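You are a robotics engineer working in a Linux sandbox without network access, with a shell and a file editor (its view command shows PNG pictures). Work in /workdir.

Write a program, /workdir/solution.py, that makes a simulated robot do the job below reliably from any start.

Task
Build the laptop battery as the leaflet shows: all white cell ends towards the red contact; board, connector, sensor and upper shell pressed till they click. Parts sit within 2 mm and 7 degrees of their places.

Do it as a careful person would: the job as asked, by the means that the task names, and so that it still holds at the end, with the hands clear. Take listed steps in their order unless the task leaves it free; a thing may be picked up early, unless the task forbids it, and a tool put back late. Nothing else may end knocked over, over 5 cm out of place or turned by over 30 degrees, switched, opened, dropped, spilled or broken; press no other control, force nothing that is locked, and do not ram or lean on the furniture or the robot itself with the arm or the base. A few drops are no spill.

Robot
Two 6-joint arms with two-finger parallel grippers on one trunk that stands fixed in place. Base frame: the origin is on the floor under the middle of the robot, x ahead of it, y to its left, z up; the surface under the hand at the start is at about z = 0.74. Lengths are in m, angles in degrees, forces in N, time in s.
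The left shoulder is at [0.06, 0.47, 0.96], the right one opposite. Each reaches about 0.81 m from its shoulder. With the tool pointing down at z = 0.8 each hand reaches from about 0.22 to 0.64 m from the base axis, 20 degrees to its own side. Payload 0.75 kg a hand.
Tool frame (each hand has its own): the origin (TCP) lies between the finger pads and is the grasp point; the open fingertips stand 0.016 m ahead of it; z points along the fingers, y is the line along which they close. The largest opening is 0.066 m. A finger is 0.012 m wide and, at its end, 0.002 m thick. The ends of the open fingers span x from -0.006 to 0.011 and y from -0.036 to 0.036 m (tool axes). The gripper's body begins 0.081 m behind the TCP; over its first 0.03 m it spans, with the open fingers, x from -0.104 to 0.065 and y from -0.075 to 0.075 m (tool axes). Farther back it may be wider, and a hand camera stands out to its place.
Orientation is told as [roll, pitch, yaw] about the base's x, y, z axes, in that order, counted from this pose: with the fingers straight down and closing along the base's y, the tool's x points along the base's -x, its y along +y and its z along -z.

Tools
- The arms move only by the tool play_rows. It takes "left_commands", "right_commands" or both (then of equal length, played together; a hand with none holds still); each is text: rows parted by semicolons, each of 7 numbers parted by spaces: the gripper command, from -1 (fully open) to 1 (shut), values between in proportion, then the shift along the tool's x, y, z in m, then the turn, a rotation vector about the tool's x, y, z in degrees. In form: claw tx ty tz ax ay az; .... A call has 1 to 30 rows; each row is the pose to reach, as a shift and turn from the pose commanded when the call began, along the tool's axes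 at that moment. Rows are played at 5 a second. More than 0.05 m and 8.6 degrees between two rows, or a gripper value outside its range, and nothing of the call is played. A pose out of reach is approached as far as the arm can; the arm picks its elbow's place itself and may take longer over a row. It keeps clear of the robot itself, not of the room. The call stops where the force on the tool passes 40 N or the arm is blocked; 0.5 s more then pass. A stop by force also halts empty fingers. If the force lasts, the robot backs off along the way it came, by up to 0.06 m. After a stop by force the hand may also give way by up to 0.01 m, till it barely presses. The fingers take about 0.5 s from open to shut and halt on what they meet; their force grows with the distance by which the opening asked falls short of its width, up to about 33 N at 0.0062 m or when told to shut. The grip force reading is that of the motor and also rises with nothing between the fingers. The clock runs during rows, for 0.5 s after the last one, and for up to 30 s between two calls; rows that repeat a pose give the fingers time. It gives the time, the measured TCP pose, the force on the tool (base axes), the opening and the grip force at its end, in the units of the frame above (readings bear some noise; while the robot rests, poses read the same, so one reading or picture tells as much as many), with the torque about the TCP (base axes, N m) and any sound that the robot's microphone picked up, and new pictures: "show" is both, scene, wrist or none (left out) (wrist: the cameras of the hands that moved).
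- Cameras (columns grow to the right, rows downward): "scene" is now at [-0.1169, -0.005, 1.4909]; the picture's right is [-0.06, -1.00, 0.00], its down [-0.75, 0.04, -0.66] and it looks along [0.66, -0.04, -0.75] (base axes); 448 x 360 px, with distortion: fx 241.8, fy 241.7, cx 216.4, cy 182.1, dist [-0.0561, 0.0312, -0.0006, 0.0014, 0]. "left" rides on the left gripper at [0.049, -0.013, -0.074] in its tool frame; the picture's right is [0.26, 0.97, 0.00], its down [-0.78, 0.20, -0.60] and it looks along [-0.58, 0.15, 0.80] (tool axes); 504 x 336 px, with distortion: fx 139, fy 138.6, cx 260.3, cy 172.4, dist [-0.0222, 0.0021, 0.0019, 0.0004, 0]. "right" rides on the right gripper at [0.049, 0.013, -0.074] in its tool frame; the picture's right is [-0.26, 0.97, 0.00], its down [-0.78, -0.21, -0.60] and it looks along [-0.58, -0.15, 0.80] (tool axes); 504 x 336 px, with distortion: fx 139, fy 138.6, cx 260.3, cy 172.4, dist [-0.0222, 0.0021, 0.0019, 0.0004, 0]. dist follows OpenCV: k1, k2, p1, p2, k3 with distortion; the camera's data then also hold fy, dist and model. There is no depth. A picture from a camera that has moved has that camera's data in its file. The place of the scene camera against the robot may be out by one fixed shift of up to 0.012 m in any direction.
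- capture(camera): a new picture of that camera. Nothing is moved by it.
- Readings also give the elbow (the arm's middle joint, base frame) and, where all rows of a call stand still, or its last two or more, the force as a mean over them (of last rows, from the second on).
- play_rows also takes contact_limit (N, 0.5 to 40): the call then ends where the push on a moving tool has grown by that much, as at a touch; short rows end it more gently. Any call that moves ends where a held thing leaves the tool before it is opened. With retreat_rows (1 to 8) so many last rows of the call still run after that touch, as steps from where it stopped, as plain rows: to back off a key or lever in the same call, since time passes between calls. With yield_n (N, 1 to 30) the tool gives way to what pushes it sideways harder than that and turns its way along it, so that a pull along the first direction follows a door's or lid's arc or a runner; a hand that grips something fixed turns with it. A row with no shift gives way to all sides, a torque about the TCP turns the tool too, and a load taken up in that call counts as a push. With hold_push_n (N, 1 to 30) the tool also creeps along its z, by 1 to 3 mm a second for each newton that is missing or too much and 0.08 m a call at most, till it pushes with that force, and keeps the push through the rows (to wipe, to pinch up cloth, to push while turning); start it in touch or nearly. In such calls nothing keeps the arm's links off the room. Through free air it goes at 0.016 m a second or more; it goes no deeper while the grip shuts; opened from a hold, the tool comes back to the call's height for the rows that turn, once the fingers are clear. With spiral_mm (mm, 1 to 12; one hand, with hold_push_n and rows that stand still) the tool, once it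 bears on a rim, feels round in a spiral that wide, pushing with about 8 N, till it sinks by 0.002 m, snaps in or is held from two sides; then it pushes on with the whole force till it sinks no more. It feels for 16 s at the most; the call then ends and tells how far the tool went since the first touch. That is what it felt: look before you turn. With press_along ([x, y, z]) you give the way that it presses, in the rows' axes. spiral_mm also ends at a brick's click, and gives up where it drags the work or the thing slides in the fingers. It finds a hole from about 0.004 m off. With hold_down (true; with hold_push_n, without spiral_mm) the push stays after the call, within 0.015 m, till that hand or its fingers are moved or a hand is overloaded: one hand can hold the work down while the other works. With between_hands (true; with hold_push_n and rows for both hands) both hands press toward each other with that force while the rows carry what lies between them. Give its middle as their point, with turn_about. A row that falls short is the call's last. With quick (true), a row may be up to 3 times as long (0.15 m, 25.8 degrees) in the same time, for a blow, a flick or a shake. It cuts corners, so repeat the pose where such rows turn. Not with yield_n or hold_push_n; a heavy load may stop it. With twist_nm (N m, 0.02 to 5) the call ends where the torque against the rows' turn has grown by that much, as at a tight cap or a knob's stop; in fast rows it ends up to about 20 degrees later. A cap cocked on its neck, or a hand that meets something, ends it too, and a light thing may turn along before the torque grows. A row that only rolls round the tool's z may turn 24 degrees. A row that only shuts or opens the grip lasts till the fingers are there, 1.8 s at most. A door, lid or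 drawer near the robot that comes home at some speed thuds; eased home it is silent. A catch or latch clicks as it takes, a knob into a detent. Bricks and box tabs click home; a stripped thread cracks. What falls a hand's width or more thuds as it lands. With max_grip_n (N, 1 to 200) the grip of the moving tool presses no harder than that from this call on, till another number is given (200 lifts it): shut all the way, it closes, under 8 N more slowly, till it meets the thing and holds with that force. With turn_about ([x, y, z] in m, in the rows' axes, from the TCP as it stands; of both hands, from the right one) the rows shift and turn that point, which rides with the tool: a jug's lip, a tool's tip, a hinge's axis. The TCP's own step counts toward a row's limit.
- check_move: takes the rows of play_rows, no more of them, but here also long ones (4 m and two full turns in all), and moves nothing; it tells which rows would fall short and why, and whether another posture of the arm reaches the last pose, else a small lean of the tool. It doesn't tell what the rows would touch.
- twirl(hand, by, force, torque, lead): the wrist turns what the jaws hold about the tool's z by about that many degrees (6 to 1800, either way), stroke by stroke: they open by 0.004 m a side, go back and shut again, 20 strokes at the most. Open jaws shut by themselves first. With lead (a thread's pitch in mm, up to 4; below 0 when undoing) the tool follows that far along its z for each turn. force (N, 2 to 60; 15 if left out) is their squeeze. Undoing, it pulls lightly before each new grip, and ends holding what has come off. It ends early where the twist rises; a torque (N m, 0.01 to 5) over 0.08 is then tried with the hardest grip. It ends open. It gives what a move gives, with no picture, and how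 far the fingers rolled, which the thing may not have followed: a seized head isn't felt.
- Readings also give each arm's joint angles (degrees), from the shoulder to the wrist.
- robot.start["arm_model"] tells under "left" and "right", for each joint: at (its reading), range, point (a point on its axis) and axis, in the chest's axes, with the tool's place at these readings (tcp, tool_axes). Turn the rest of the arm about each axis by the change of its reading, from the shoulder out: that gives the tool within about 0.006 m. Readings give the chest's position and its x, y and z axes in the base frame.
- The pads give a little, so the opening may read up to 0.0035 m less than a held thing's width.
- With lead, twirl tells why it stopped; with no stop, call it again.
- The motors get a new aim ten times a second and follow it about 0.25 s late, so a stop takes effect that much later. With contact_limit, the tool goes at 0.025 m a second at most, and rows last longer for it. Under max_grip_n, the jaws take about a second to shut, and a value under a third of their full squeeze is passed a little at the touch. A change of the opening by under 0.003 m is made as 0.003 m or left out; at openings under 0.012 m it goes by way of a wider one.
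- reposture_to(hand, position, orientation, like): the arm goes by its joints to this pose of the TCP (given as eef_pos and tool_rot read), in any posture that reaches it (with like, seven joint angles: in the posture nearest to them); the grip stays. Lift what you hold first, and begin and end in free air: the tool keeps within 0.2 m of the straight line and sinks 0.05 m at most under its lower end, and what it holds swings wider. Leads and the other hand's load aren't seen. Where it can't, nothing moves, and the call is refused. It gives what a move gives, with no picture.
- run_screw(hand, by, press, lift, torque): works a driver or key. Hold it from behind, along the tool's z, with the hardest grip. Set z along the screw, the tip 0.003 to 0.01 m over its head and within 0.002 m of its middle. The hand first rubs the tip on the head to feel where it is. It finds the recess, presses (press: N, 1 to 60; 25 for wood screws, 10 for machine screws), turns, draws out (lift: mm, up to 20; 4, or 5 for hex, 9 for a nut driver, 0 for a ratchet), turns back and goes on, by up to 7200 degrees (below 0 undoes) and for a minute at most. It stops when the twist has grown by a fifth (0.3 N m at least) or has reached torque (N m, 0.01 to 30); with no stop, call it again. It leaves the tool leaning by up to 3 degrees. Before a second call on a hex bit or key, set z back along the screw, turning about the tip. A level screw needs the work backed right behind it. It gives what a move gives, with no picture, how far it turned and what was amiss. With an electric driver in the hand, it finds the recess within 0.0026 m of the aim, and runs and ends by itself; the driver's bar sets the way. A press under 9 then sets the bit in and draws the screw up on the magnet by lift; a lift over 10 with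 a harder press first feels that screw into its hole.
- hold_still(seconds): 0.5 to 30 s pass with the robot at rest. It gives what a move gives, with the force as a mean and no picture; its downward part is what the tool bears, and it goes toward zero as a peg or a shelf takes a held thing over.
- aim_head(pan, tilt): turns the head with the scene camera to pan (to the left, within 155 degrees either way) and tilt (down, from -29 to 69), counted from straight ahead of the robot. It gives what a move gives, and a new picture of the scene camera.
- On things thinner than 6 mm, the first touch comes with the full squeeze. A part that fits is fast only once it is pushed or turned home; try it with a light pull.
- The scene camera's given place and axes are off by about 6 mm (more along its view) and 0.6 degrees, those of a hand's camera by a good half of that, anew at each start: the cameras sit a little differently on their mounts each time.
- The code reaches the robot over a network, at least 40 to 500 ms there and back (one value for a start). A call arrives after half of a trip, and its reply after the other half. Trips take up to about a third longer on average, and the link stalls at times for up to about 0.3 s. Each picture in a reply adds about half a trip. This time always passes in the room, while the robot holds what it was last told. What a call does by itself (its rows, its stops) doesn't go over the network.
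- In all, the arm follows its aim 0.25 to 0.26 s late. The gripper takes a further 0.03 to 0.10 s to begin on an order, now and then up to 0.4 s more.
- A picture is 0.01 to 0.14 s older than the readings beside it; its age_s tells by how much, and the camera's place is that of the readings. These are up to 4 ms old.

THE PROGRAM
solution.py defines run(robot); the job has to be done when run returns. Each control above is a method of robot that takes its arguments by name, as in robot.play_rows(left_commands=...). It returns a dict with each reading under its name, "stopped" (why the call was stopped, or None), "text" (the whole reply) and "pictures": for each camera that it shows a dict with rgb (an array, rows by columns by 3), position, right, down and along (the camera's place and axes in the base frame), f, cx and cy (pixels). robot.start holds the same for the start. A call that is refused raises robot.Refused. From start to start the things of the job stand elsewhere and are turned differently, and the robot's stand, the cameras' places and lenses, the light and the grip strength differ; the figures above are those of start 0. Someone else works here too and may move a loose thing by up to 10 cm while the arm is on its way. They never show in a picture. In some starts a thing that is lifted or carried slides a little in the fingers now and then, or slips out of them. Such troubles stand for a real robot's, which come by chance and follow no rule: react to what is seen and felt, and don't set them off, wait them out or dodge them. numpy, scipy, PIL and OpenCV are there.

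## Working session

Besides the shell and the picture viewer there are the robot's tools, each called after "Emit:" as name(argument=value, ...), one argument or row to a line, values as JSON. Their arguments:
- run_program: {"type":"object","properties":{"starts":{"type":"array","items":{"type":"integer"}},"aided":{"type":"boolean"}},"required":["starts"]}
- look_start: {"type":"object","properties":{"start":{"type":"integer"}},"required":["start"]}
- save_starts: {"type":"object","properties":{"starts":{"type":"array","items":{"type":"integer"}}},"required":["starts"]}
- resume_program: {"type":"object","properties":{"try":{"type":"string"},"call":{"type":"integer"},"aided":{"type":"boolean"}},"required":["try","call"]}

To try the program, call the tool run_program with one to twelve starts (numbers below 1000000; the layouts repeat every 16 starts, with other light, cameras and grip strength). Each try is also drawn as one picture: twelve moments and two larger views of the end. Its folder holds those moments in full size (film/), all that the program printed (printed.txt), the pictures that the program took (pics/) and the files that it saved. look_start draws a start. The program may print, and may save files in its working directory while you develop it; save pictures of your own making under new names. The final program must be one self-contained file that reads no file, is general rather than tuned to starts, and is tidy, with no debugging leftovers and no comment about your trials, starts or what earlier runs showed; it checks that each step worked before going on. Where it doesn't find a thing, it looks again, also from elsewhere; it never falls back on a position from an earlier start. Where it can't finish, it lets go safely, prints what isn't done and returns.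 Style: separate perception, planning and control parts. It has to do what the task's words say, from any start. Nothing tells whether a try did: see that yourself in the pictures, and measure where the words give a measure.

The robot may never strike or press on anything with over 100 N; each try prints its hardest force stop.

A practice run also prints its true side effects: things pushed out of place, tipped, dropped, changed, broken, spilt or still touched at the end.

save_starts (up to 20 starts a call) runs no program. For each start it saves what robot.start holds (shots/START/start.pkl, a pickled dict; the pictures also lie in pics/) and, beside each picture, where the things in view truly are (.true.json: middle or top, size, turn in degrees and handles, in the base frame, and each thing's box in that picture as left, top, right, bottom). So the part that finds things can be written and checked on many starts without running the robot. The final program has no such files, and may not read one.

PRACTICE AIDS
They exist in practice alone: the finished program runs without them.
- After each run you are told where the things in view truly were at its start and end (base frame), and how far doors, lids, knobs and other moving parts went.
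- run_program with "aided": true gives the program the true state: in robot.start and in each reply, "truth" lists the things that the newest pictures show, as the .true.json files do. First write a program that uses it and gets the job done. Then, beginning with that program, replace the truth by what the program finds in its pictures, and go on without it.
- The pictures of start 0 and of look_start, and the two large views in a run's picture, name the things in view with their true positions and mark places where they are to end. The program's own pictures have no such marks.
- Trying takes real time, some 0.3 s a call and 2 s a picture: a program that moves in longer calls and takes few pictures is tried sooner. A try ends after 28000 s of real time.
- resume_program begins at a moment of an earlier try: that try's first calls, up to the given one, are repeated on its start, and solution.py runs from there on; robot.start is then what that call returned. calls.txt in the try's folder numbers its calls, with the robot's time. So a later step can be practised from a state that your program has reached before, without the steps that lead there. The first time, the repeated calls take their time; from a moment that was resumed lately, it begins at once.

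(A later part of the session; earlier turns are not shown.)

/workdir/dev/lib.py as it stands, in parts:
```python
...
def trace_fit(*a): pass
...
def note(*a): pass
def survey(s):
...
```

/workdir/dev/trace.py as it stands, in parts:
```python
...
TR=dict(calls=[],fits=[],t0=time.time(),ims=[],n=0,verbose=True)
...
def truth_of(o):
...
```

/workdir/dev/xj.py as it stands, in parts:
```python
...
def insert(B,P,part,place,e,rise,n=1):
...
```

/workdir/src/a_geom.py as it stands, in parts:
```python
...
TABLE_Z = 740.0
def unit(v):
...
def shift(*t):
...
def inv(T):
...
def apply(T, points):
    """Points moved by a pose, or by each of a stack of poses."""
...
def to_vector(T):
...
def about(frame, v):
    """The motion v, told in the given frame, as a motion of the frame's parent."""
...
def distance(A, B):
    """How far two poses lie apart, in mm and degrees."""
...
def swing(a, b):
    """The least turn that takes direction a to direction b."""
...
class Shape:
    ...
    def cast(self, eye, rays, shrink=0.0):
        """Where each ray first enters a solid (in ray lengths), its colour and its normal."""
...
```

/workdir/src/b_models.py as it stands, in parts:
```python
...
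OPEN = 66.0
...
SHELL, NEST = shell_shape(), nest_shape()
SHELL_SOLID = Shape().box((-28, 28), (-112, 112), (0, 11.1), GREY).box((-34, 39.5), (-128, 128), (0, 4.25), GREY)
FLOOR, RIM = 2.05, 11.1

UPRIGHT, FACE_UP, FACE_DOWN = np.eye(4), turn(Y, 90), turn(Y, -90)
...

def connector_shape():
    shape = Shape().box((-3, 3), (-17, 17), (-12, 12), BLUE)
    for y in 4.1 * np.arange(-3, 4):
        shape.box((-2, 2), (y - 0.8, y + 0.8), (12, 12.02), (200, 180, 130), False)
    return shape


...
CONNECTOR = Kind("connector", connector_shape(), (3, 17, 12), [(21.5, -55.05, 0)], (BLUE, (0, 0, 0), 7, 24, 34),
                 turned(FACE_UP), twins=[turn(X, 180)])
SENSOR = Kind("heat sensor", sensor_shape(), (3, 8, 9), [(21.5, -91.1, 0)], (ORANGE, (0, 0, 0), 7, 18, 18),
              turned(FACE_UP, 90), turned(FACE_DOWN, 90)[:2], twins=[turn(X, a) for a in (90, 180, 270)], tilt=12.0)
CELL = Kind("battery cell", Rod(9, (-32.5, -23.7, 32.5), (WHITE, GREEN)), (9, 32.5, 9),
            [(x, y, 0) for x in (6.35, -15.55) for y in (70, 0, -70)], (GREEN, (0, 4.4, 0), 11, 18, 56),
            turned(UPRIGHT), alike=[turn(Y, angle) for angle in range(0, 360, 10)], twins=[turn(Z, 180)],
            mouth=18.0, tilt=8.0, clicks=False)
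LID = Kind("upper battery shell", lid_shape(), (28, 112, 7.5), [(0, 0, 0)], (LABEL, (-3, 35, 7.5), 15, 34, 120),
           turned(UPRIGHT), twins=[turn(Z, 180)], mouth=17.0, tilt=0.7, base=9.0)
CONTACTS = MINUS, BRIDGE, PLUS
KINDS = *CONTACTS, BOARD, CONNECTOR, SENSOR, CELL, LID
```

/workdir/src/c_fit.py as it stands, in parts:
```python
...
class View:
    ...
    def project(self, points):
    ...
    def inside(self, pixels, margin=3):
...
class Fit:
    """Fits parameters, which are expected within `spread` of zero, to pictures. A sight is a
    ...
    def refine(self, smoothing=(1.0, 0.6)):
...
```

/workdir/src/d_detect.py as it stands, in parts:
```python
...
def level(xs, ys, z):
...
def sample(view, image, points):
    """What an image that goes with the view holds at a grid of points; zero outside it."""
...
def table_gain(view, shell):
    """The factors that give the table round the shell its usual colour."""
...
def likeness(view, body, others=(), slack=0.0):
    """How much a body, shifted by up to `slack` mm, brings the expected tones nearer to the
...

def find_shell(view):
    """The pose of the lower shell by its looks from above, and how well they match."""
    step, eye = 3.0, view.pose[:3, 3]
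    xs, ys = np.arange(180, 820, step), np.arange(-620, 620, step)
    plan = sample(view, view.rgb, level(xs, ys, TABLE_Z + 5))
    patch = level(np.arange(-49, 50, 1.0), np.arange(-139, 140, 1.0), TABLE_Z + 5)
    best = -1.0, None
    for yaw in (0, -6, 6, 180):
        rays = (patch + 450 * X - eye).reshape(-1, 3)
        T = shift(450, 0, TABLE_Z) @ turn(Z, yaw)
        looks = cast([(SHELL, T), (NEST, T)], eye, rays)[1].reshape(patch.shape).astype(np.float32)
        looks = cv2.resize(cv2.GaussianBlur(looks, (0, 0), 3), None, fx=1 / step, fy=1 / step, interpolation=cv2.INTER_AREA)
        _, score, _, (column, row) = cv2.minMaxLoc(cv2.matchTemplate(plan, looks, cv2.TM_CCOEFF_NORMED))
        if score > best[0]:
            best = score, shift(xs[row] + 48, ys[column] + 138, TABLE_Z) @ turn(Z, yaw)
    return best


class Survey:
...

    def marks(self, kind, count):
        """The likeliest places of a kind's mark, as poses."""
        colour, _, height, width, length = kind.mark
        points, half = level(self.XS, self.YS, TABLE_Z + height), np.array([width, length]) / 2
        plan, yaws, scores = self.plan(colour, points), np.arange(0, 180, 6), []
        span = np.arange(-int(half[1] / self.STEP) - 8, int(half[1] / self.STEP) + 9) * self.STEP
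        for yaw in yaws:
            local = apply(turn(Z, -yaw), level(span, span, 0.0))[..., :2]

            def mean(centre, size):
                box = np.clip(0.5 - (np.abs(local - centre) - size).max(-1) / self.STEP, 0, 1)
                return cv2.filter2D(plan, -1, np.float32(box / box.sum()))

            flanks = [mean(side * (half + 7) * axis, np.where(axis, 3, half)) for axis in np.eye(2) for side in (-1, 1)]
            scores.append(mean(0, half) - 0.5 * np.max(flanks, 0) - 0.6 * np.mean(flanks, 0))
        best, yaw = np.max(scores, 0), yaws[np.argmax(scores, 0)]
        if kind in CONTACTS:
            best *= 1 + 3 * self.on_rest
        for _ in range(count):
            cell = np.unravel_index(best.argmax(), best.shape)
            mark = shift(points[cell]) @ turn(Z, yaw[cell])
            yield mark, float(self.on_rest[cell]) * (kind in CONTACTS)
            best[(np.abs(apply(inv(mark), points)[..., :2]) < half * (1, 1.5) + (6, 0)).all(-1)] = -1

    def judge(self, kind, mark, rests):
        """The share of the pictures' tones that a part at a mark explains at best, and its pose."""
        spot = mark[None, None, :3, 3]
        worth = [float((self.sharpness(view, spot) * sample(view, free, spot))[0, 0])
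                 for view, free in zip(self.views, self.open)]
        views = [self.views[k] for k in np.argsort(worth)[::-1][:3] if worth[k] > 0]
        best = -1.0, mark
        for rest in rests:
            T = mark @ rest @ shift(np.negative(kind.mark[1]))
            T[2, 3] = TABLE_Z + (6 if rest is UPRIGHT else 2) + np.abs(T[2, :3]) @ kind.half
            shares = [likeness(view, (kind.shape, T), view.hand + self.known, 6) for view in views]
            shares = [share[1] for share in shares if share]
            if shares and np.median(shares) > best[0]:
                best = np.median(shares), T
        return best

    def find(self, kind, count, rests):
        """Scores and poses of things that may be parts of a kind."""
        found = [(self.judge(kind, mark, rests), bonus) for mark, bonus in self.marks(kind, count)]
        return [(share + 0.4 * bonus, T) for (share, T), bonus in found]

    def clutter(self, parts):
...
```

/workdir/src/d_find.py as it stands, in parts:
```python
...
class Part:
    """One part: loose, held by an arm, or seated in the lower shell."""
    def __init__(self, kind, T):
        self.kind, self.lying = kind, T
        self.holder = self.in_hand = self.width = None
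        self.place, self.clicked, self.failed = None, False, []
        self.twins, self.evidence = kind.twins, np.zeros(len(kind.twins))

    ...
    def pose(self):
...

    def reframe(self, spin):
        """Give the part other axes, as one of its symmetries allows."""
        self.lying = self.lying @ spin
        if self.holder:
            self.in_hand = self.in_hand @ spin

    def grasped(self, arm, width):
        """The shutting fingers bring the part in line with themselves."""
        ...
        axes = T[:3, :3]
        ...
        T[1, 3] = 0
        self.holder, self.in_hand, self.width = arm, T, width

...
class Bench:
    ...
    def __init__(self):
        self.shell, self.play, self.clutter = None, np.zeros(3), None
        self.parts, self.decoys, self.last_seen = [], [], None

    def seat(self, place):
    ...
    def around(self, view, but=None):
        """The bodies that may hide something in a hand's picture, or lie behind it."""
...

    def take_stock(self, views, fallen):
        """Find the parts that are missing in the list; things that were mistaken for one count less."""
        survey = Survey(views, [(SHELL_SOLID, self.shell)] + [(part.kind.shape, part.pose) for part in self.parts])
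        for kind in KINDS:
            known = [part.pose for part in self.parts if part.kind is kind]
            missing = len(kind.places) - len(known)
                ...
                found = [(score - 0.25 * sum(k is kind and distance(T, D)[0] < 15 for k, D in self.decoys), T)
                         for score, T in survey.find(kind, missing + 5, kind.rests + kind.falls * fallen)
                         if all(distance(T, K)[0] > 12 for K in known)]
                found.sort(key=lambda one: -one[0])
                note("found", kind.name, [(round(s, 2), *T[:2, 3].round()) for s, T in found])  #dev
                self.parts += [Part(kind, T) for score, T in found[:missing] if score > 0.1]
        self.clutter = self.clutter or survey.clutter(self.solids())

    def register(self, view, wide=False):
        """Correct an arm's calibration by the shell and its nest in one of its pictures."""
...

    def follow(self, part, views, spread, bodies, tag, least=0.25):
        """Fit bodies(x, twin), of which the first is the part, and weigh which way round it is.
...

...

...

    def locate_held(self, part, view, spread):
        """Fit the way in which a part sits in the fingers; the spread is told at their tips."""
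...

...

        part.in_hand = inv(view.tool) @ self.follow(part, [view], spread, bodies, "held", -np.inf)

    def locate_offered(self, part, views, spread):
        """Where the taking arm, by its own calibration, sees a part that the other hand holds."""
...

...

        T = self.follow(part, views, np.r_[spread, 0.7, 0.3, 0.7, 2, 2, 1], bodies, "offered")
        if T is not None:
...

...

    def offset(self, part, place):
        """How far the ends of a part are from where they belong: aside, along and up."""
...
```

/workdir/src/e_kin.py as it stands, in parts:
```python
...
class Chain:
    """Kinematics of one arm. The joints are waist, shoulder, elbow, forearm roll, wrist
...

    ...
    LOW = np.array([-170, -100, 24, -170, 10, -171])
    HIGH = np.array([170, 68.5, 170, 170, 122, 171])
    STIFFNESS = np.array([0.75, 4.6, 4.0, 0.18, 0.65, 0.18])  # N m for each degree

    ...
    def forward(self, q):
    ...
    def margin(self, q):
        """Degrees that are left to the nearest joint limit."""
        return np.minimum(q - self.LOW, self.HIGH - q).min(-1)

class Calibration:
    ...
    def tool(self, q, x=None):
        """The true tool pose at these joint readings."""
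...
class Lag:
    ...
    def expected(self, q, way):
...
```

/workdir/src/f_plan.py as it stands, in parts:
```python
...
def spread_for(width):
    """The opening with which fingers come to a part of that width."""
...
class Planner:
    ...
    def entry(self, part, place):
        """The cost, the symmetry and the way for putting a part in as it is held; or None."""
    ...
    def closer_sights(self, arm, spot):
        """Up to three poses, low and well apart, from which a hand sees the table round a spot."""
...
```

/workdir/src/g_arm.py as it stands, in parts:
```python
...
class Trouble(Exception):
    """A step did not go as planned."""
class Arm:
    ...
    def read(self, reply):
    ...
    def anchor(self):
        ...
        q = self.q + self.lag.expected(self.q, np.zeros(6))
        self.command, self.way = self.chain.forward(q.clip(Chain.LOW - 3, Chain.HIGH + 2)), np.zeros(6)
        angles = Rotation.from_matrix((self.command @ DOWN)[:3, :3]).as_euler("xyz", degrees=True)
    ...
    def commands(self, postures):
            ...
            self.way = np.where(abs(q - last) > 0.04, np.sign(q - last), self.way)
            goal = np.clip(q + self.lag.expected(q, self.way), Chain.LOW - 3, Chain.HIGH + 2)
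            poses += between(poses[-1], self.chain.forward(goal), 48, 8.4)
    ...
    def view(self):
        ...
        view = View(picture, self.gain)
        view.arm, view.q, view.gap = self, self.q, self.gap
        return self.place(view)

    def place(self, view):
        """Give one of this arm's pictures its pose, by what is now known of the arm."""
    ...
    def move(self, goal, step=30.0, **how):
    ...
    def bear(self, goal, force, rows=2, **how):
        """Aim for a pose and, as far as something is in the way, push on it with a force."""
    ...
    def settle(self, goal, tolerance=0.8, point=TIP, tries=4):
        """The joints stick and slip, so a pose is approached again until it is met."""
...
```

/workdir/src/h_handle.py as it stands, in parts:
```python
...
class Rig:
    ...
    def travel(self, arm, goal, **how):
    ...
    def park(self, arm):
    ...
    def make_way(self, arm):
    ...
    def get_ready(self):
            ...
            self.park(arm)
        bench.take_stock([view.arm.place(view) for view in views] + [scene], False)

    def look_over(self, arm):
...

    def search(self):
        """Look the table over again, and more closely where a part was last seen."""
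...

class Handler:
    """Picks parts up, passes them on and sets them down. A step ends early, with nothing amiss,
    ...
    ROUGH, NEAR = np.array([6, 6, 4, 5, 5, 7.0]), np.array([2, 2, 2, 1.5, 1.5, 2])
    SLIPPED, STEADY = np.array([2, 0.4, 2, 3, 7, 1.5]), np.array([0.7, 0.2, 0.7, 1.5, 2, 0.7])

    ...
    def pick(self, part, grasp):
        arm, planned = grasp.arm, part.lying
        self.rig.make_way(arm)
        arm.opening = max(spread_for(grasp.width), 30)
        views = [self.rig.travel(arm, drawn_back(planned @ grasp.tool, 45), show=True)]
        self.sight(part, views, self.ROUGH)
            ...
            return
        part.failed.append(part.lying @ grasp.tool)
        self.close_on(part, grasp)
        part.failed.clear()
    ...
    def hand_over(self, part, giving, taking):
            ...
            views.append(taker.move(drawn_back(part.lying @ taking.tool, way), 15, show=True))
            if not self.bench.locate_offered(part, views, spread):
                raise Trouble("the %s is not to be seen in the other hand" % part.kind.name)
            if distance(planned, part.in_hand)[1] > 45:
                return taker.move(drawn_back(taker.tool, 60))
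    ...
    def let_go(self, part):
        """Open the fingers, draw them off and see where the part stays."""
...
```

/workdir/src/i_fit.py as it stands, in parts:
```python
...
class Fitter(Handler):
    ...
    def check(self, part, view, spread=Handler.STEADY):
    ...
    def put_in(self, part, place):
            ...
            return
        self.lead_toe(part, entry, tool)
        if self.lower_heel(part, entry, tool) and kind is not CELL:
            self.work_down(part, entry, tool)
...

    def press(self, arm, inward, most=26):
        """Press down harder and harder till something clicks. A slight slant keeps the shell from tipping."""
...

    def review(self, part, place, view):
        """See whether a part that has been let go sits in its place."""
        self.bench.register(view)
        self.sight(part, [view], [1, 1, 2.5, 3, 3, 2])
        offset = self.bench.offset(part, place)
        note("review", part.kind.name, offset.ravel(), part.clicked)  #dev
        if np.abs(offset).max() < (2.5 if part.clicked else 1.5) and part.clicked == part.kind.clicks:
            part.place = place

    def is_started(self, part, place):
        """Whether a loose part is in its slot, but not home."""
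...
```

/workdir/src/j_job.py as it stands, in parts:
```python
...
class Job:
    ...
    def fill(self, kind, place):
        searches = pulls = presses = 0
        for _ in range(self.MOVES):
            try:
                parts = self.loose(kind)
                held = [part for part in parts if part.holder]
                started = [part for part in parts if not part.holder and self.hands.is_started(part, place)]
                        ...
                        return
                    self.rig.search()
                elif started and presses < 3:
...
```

```bash
cd /workdir && dev/save run013 >/dev/null; python3 - <<'E'
import re
def sub(f,a,b,n=1):
    s=open(f).read(); assert s.count(a)>=1,(f,a); open(f,'w').write(s.replace(a,b) if n==0 else s.replace(a,b,n))
# ---- kinematics limits
sub('src/e_kin.py','HIGH = np.array([170, 68.5, 170, 170, 122, 171])','HIGH = np.array([170, 69.3, 148, 170, 122, 171])\n    WEIGHT = np.array([1, 2, 1, 1, 1, 1])')
sub('src/e_kin.py','''        """Degrees that are left to the nearest joint limit."""
        return np.minimum(q - self.LOW, self.HIGH - q).min(-1)''','''        """Degrees that are left to the nearest joint limit; those of the shoulder count double."""
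        return (np.minimum(q - self.LOW, self.HIGH - q) * self.WEIGHT).min(-1)

    def limited(self, q):
        return np.clip(q, self.LOW - 3 / self.WEIGHT, self.HIGH + 2 / self.WEIGHT ** 2)''')
sub('src/g_arm.py','self.chain.forward(q.clip(Chain.LOW - 3, Chain.HIGH + 2))','self.chain.forward(self.chain.limited(q))')
sub('src/g_arm.py','goal = np.clip(q + self.lag.expected(q, self.way), Chain.LOW - 3, Chain.HIGH + 2)','goal = self.chain.limited(q + self.lag.expected(q, self.way))')
sub('src/g_arm.py','''        view.arm, view.q, view.gap = self, self.q, self.gap
''','''        view.arm, view.q, view.gap = self, self.q, self.gap
        trace_view(view)  #dev
''')
# ---- models
sub('src/b_models.py','tilt=12.0)','tilt=17.0)')
# ---- detection: priors and pins
sub('src/d_detect.py','''    def marks(self, kind, count):
        """The likeliest places of a kind's mark, as poses."""''','''    def marks(self, kind, count, remote):
        """The likeliest places of a kind's mark, as poses, and how much each is on a rest."""''')
sub('src/d_detect.py','''        if kind in CONTACTS:
            best *= 1 + 3 * self.on_rest
''','''        best *= np.exp(-3 * remote(points)) * (1 + 3 * self.on_rest * (kind in CONTACTS))
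''')
sub('src/d_detect.py','yield mark, float(self.on_rest[cell]) * (kind in CONTACTS)','yield mark, float(self.on_rest[cell])')
sub('src/d_detect.py','def judge(self, kind, mark, rests):','def judge(self, kind, mark, rests, ground):')
sub('src/d_detect.py','TABLE_Z + (6 if rest is UPRIGHT else 2) + np.abs','TABLE_Z + ground + np.abs')
sub('src/d_detect.py','''    def find(self, kind, count, rests):
        """Scores and poses of things that may be parts of a kind."""
        found = [(self.judge(kind, mark, rests), bonus) for mark, bonus in self.marks(kind, count)]
        return [(share + 0.4 * bonus, T) for (share, T), bonus in found]
''','''    def find(self, kind, count, rests, remote):
        """Scores and poses of things that may be parts of a kind; remote(points) lowers the score."""
        for mark, on_rest in self.marks(kind, count, remote):
            share, T = self.judge(kind, mark, rests, REST_HEIGHT * min(1, 2.5 * on_rest))
            yield share + 0.4 * on_rest * (kind in CONTACTS) - remote(mark[:3, 3]), T
''')
sub('src/b_models.py','FLOOR, RIM = 2.05, 11.1','FLOOR, RIM, REST_HEIGHT = 2.05, 11.1, 6.0')
sub('src/d_detect.py','''def find_shell(view):''','''def pins_seen(view, T, others):
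    """How much a picture speaks for a connector's pins being on the side that its pose says:
    their stripes are looked for on both sides."""
    eye, along, total = view.pose[:3, 3], np.arange(-14, 14.1, 0.5), 0.0
    for side in 1, -1:
        points = apply(T, level(np.array([-1.0, 0, 1]), along, side * CONNECTOR.half[2]))
        facing = side * T[:3, 2] @ unit(eye - points[1].mean(0))
        pixels = view.project(points[1])
        shown = view.inside(pixels) & (cast(others, eye, points[1] - eye)[0] > 1)
        period = PIN_PITCH * np.linalg.norm(np.diff(pixels, axis=0), axis=1).mean() / 0.5
        if facing > 0.3 and shown.sum() > 24 and period > 3.2:
            colours = np.log(sample(view, view.rgb, points).mean(0)[shown] + 12)
            warmth = colours[:, 0] - colours[:, 2]
            warmth -= np.polyval(np.polyfit(along[shown], warmth, 2), along[shown])
            swing_seen = 2 * abs(warmth @ np.exp(2j * np.pi * along[shown] / PIN_PITCH)) / shown.sum()
            share = swing_seen / (0.3 * np.exp(-16 / period ** 2))
            note("  pins side %d facing %.2f shown %d period %.1f swing %.3f share %.2f" % (side, facing, shown.sum(), period, swing_seen, share))  #dev
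            total += side * np.clip(3 * share - 1, -1, 1) * facing * shown.mean() * period
    return total


def find_shell(view):''')
sub('src/b_models.py','for y in 4.1 * np.arange(-3, 4):','for y in PIN_PITCH * np.arange(-3, 4):')
sub('src/b_models.py','def connector_shape():','PIN_PITCH = 4.1\n\n\ndef connector_shape():')
# ---- bench
sub('src/d_find.py','self.parts, self.decoys, self.last_seen = [], [], None','self.parts, self.decoys, self.last_seen = [], [], {}')
sub('src/d_find.py','''                         for score, T in survey.find(kind, missing + 5, kind.rests + kind.falls * fallen)
''','''                         for score, T in survey.find(kind, missing + 5, kind.rests + kind.falls * fallen,
                                                     functools.partial(self.remote, kind))
''')
sub('src/d_find.py','''    def take_stock(self, views, fallen):
        """Find the parts that are missing in the list; things that were mistaken for one count less."""''','''    def remote(self, kind, points):
        """How unlikely it is for a part to be at some points: far from the shell or from where it was."""
        def beyond(spot, radius):
            return (np.linalg.norm((points - spot)[..., :2], axis=-1) - radius).clip(0) / 200

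        lost = [beyond(spot, 120).clip(max=0.3) for spot in self.last_seen.get(kind, [])]
        return beyond(self.shell[:3, 3], 370) + (np.min(lost, 0) if lost else 0)

    def take_stock(self, views, kinds, fallen):
        """Find the parts that are missing in the list; things that were mistaken for one count less."""''')
sub('src/d_find.py','''        for kind in KINDS:
            known''','''        for kind in kinds:
            known''')
s=open('src/d_find.py').read()
a=s.index('    def follow('); b=s.index('    def locate_held(')
s=s[:a]+'''    def follow(self, part, views, spread, bodies, tag):
        """Fit bodies(x, twin), of which the first is the part, and weigh which way round it is.
        Gives the part's pose, and whether the last picture bears it out."""
        def fitted(twin, x=None):
            sights = [(view, lambda x: bodies(x, twin), self.around(view, part) + [(SHELL, self.shell)])
                      for view in views]
            fit = Fit(sights, spread, x)
            (fit.search(swarm=600) if x is None else fit).refine()
            body, *beside = bodies(fit.x, twin)
            evidence, share = likeness(views[-1], body, beside + sights[-1][2], 0.7) or (0.0, 0.0)
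            if part.kind is CONNECTOR:
                evidence = pins_seen(views[-1], body[1], beside + sights[-1][2])
            return fit, body[1], evidence, share

        fits = [fitted(UPRIGHT)]
        fits += [fitted(twin, fits[0][0].x) for twin in part.twins[1:]]
        evidence = part.evidence + [evidence for _, _, evidence, _ in fits]
        order = np.argsort(-evidence, kind="stable")
        fit, T, _, share = fits[order[0]]
        trace_fit("%s %s" % (tag, part.kind.name), fit, "share %.2f" % share, evidence - evidence.max())  #dev
        seen = share > 0.2 or fit.agreement > 0.38
        T, seen = trace_case(self, part, views, spread, bodies, tag, T, seen)  #dev
        if seen or part.holder:
            order = order[evidence[order] > evidence.max() - 150]
            part.twins, part.evidence = inv(part.twins[order[0]]) @ part.twins[order], evidence[order]
        return T, seen

    def locate(self, part, views, spread):
        """Fit a part that lies free to pictures of it."""
        start = part.at_rest()
        if part.kind in (*CONTACTS, LID):
            spread = np.minimum(spread, (20, 20, 2.5, 1, 1, 20))

        def bodies(x, twin):
            return [(part.kind.shape, about(shift(start[:3, 3]), x) @ start @ twin)]

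        T, seen = self.follow(part, views, spread, bodies, "lying")
        if seen:
            part.lying = T
            part.lying = part.at_rest()
        return seen

'''+s[b:]
s=s.replace('self.follow(part, [view], spread, bodies, "held", -np.inf)','self.follow(part, [view], spread, bodies, "held")[0]')
a=s.index('        T = self.follow(part, views, np.r_[spread'); b=s.index('    def offset(')
s=s[:a]+'''        part.lying = self.follow(part, views, np.r_[spread, 0.7, 0.3, 0.7, 2, 2, 1], bodies, "offered")[0]
        part.in_hand = part.in_hand @ min(part.kind.twins, key=lambda twin: distance(start @ twin, part.lying)[1])

    def lose(self, part):
        """Strike a part from the list: it is not where it was thought to be."""
        if part.holder or part.confirmed:
            self.last_seen.setdefault(part.kind, []).insert(0, part.pose[:3, 3])
        self.decoys += [] if part.holder else [(part.kind, part.lying)]
        self.parts.remove(part)
        part.holder = None

'''+s[b:]
s=s.replace('''        self.place, self.clicked, self.failed = None, False, []
''','''        self.place, self.clicked, self.confirmed, self.failed = None, False, False, []
''')
s=s.replace('''    def reframe(self, spin):''','''    def at_rest(self):
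        """Its pose, kept out of the table; contacts and the upper shell never lie askew."""
        kind, T = self.kind, self.lying
        if kind in (*CONTACTS, LID):
            up = T[:3, np.abs(T[2, :3]).argmax()]
            T = about(shift(T[:3, 3]), to_vector(swing(up * np.sign(up[2]), Z))) @ T
        low = T[2, 3] - (kind.half[0] if kind is CELL else kind.half[np.abs(T[2, :3]).argmax()])
        return shift(max(TABLE_Z - low, 0) * Z) @ T

    def reframe(self, spin):''')
s=s.replace("self.holder, self.in_hand, self.width = arm, T, width","self.holder, self.in_hand, self.width, self.confirmed = arm, T, width, True")
s=s.replace('''                self.parts += [Part(kind, T) for score, T in found[:missing] if score > 0.1]
''','''                for score, T in found[:missing]:
                    if score > 0.1:
                        self.parts.append(Part(kind, T))
                        self.parts[-1].confirmed = not fallen
''')
open('src/d_find.py','w').write(s)
# ---- handling
sub('src/h_handle.py','+ [scene], False)','+ [scene], KINDS, False)')
s=open('src/h_handle.py').read()
a=s.index('    def search(self):'); b=s.index('class Handler:')
s=s[:a]+'''    def search(self, kind, everywhere):
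        """Look closely where a part was last seen and, if need be, over the whole table."""
        bench, views, spots = self.bench, [], self.bench.last_seen.get(kind, [])[:1]
        for arm in self.arms:
            goals = [goal for spot in spots for goal in self.planner.closer_sights(arm, spot)]
            if goals or everywhere or not spots:
                self.make_way(arm)
                arm.opening = OPEN
                views += [self.travel(arm, goal, show=True) for goal in goals]
                views += self.look_over(arm) if everywhere or not spots else []
                self.park(arm)
        scene = self.scene()
        scene.rgb *= table_gain(scene, bench.shell)
        bench.take_stock(views + [scene], [kind], True)


'''+s[b:]
s=s.replace("np.array([2, 0.4, 2, 3, 7, 1.5]), np.array([0.7, 0.2, 0.7, 1.5, 2, 0.7])","np.array([1.5, 0.3, 1.0, 2, 3, 1.2]), np.array([0.5, 0.2, 0.4, 1, 1.2, 0.6])")
s=s.replace('''            if not self.bench.locate_offered(part, views, spread):
                raise Trouble("the %s is not to be seen in the other hand" % part.kind.name)
''','''            self.bench.locate_offered(part, views, spread)
''')
s=s.replace('''        self.rig.make_way(arm)
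        arm.opening = max(spread_for(grasp.width), 30)
''','''        if len(part.failed) > 5:
            self.bench.lose(part)
            raise Trouble("the %s cannot be picked up" % part.kind.name)
        part.failed.append(planned @ grasp.tool)
        self.rig.make_way(arm)
        arm.opening = max(spread_for(grasp.width), 30)
''')
s=s.replace('''        part.failed.append(part.lying @ grasp.tool)
        self.close_on''','''        self.close_on''')
open('src/h_handle.py','w').write(s)
# ---- fitting
s=open('src/i_fit.py').read()
a=s.index('        self.lead_toe(part, entry, tool)\n'); b=s.index('    def press(self')
s=s[:a]+'''        for across in 0, 0, 0.6, -0.6, 0, 1.2, -1.2, 0, 0.6, -0.6:
            if self.lead_toe(part, entry, tool, across) and self.lower_heel(part, entry, tool):
                if kind is CELL or self.work_down(part, entry, tool):
                    break
        else:
            raise Trouble("the %s does not find its slot" % kind.name)
        if kind.clicks:
            part.clicked = self.press(arm, -self.bench.shell[:3, 0])
        view = self.let_go(part)
        part.lying = self.bench.seat(place) @ shift(0, 0, 1)
        self.review(part, place, view)

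    def lead_toe(self, part, entry, tool, across):
        """Dip the toe, and tell whether it has gone into the slot."""
        arm, top, deep = part.holder, max(part.kind.mouth, RIM - FLOOR), part.kind.mouth - entry.rise
        self.check(part, arm.move(tool(top + 5, 1, self.SPARE, across), 4, show=True))
        tolerance = 1.2 - 0.6 * np.abs(entry.aside)
        arm.settle(tool(top + 3, 1, self.SPARE, across), tolerance, part.in_hand @ entry.toe)
        note("hover", entry.state(part.pose))  #dev
        arm.move(tool(deep - 0.7, 1, self.SPARE, across), 2.5, free=False)
        note("dip", entry.state(part.pose), "wanted %.1f" % deep)  #dev
        return entry.state(part.pose).toe < deep + 2.2

    def lower_heel(self, part, entry, tool):
        """Push the toe against the slot's end and let the heel down; tell whether it has gone in."""
        arm, deep = part.holder, part.kind.mouth - entry.rise
        for force in 0.8, 1.6, 2.6:
            arm.bear(tool(deep + 0.2, 1), force * entry.ahead, 3)
            note("slide", entry.state(part.pose))  #dev
            if entry.state(part.pose).back < -4:
                return False
            if entry.state(part.pose).back > 1.2 and force < 2.5:
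                continue
            arm.bear(tool(deep - 1, 0.6), force * entry.ahead)
            note("heel", entry.state(part.pose))  #dev
            if entry.state(part.pose).heel < part.kind.mouth - 1.2:
                arm.bear(tool(entry.last), 0.4 * entry.ahead, 3)
                note("level", entry.state(part.pose))  #dev
                return True
        return False

    def work_down(self, part, entry, tool):
        """Rock a part under a light push till it is down, and tell whether it is."""
        arm, height = part.holder, np.inf
        for amount in 0, 1, 1.8, 2.5:
            for along, across in ((1, 1), (-1, -1), (1, -1), (-1, 1)) if amount else ():
                push = amount * (0.5 * along * entry.ahead + 0.3 * across * entry.aside)
                arm.bear(tool(0, yaw=along * across * amount * 15 / part.kind.half[1]), push - 2.5 * Z, rest=0)
            self.check(part, arm.bear(tool(0), -2.5 * Z, show=True))
            state = entry.state(part.pose)
            note("down", state)  #dev
            before, height = height, max(state.toe, state.heel)
            if height < (2.2 if part.kind.clicks else 1.2) or before - 0.4 < height < 3.2:
                break
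        return height < 3.2

'''+s[b:]
a=s.index('    def review('); b=s.index('    def is_started(')
s=s[:a]+'''    def review(self, part, place, view):
        """See whether a part that has been let go sits in its place. A click is proof of that."""
        self.bench.register(view)
        seen = self.bench.locate(part, [view], [0.7, 0.7, 2.5, 3, 3, 1] if part.kind is CELL else [0.5, 0.5, 1.2, 1, 1, 1])
        offset = self.bench.offset(part, place)
        note("review", part.kind.name, offset.ravel(), part.clicked, seen)  #dev
        if part.clicked or not part.kind.clicks and np.abs(offset).max() < 3:
            part.place, part.lying = place, self.bench.seat(place)

'''+s[b:]
open('src/i_fit.py','w').write(s)
sub('src/j_job.py','self.rig.search()','self.rig.search(kind, searches > 1)')
sub('src/j_job.py','''        for _ in range(self.MOVES):
            try:
''','''        for _ in range(self.MOVES):
            trace_move(self)  #dev
            try:
''')
E
cat >> dev/trace.py <<'E'
LIMIT,STEP_LIMIT=1700,330
class Enough(BaseException): pass
def trace_view(view): view.n=TR['robot']._n; view.truth=truth_of(view.arm.reply); view.side=view.arm.side; view.gain=view.arm.gain
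def trace_move(job):
    if TR.get('t',0)>LIMIT or TR.get('t',0)-TR['t_step']>STEP_LIMIT: note('OUT OF TIME'); trace_end(); raise Enough
_step=trace_step
def trace_step(job,kind,place): TR['t_step']=TR.get('t',0); _step(job,kind,place)
_run=run
def run(robot):
    try: _run(robot)
    except Enough: print('out of time')
TR['cases']=[]
def true_frame(B):
    y=min((-90,-40,10,60,110,160),key=lambda y:abs(y-B.shell[1,3])); x=min((448,498),key=lambda x:abs(x-B.shell[0,3]))
    return B.shell@shift(-x,-y,-740)
def trace_case(B,part,views,spread,bodies,tag,T,seen):
    start=bodies(np.zeros(len(spread)),UPRIGHT)[0][1]; v=views[-1]; F=true_frame(B); true=None
    ts=[t for t in v.truth if t['name']==part.kind.name]
    if ts:
        t=min(ts,key=lambda t:np.linalg.norm(apply(F,np.array(t['centre'])*1000)-start[:3,3])); c=apply(F,np.array(t['centre'])*1000)
        true=dict(t,at=c); d=T[:3,3]-c
        note('   truth',tag,'err',d,'tool',d@v.tool[:3,:3],'start off %.1f'%np.linalg.norm(start[:3,3]-c),'tilt',t['tilt'],'' if seen else 'UNSEEN')
    TR['cases'].append(dict(fit=TR['n']-1,tag=tag,kind=KINDS.index(part.kind),start=start,T=T,seen=seen,spread=np.array(spread),true=true,F=F,shell=B.shell,twins=part.twins,
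        in_hand=part.in_hand,holder_gap=part.holder.gap if part.holder else None,others=[(KINDS.index(p.kind),p.pose) for p in B.parts if p is not part],
        views=[dict(n=w.n,side=w.side,pose=w.pose,tool=w.tool,gap=w.gap,gain=w.gain,q=w.q) for w in views]))
    if true and tag=='lying' and np.linalg.norm(start[:3,3]-c)<12 and (not seen or np.linalg.norm(d)>4.5):
        note('   REPAIRED'); return shift(c-start[:3,3])@start,True
    return T,seen
_end=trace_end
def trace_end(): pickle.dump(TR['cases'],open('cases.pkl','wb')); _end()
E
cat >> dev/lib.py <<'E'
def trace_case(B,part,views,spread,bodies,tag,T,seen): return T,seen
E
dev/build && grep -n "last_seen" src/*.py; sed -n 1,12p runs/013_start33/calls.txt; ls runs/013_start33/pics | head -14; grep -n "_n\b" dev/trace.py | head -3; cat dev/det1.py | head -30
```

```text
src/d_find.py:64:        self.parts, self.decoys, self.last_seen = [], [], {}
src/d_find.py:85:        lost = [beyond(spot, 120).clip(max=0.3) for spot in self.last_seen.get(kind, [])]
src/d_find.py:196:            self.last_seen.setdefault(part.kind, []).insert(0, part.pose[:3, 3])
src/h_handle.py:75:        bench, views, spots = self.bench, [], self.bench.last_seen.get(kind, [])[:1]
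1 1.4 s reposture_to
2 3.7 s play_rows
3 4.6 s reposture_to
4 7.1 s play_rows
5 7.3 s capture
6 10.3 s play_rows
7 12.5 s play_rows
8 15.1 s play_rows
9 17.3 s play_rows
10 21.3 s play_rows
11 25.5 s play_rows
12 30.3 s play_rows
000_left.json
000_left.png
000_right.json
000_right.png
000_scene.json
000_scene.png
006_scene.json
006_scene.png
007_left.json
007_left.png
008_left.json
008_left.png
010_left.json
010_left.png
17:    with open('log.txt','a') as f: print('[%d %.0f]'%(TR['robot']._n,TR.get('t',0)),*map(fmt,a),file=f)
23:    return dict(n=TR['robot']._n,shell=B.shell,play=B.play,clutter=B.clutter.__dict__,
60:def trace_view(view): view.n=TR['robot']._n; view.truth=truth_of(view.arm.reply); view.side=view.arm.side; view.gain=view.arm.gain
from lib import *
for s in map(int,sys.argv[1:]):
    D,V,S=survey(s); off=D['shell'][:3,3]-SHELL_AT(s); t=time.time()
    sv=Survey(V+[S],[(SHELL_SOLID,D['shell'])]); tp=truth_parts(s); line=[]
    for k in KINDS:
        n=len(k.places); found=sv.find(k,n+4,k.rests); good=[];bad=[];err=[]
        for kk,T in tp:
            if kk is not k: continue
            d=[np.linalg.norm((F[:3,3]-off-T[:3,3])[:2]) for _,F in found]; i=int(np.argmin(d))
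            if d[i]>15: err.append('MISS'); continue
            good.append(i); F=found[i][1]; a=wrap(heading(F[:3,1])-heading(T[:3,1]))
            if k in CONTACTS: a=wrap(2*a)/2
            if d[i]>6 or (abs(a)>10 and k not in(CONNECTOR,SENSOR)) or F[2,2]*(k in CONTACTS)<.5*(k in CONTACTS) or F[2,0]>.5: err.append('%.0f/%.0f/%d'%(d[i],a,F[2,0]))
        line.append('%s %.2f>%.2f%s'%(k.name[:5],min([found[i][0] for i in good]+[9]),max(f[0] for i,f in enumerate(found) if i not in good),err or ''))
    print(s,'%.0fs'%(time.time()-t),' | '.join(line),flush=True)
```

```bash
cd /workdir && ls && ls src dev runs 2>/dev/null && wc -l src/*.py dev/trace.py solution.py
```

```text
__pycache__
bak
dev
pics
runs
shots
solution.py
src
start0
v
dev:
arm1.pkl
arm1.py
arm2.pkl
arm2.py
arm3.py
ba0.pkl
ba0.py
base.py
build
det1.py
e1.py
e2.py
e3.py
e4.py
e5.py
e6.py
ex.py
fing0.py
fing1.pkl
fing1.py
fits.py
fl.py
kin0.py
lib.py
mont.py
nest1.py
parts1.py
plan1.py
py
save
shell1.pkl
shell2.pkl
shell3.py
shell4.pkl
shell4.py
shellfit.py
shellfit2.py
steps.py
stiff.py
stops.py
t.py
trace.py
xj.py

runs:
002_start1
003_start0
004_start2
005_start2
006_start2
007_start1
007_start6
007_start8
008_start1
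008_start6
008_start8
009_start1
009_start6
010_start0
010_start8
011_start1
011_start4
011_start6
012_start16
012_start17
012_start18
012_start19
012_start20
012_start21
012_start22
012_start23
012_start24
012_start25
012_start26
012_start27
013_start28
013_start29
013_start33

src:
a_geom.py
b_models.py
c_fit.py
d_detect.py
d_find.py
e_kin.py
f_plan.py
g_arm.py
h_handle.py
i_fit.py
j_job.py
   172 src/a_geom.py
   159 src/b_models.py
   272 src/c_fit.py
   235 src/d_detect.py
   206 src/d_find.py
   144 src/e_kin.py
   395 src/f_plan.py
   121 src/g_arm.py
   226 src/h_handle.py
   173 src/i_fit.py
   112 src/j_job.py
    87 dev/trace.py
  2302 solution.py
  4604 total
```

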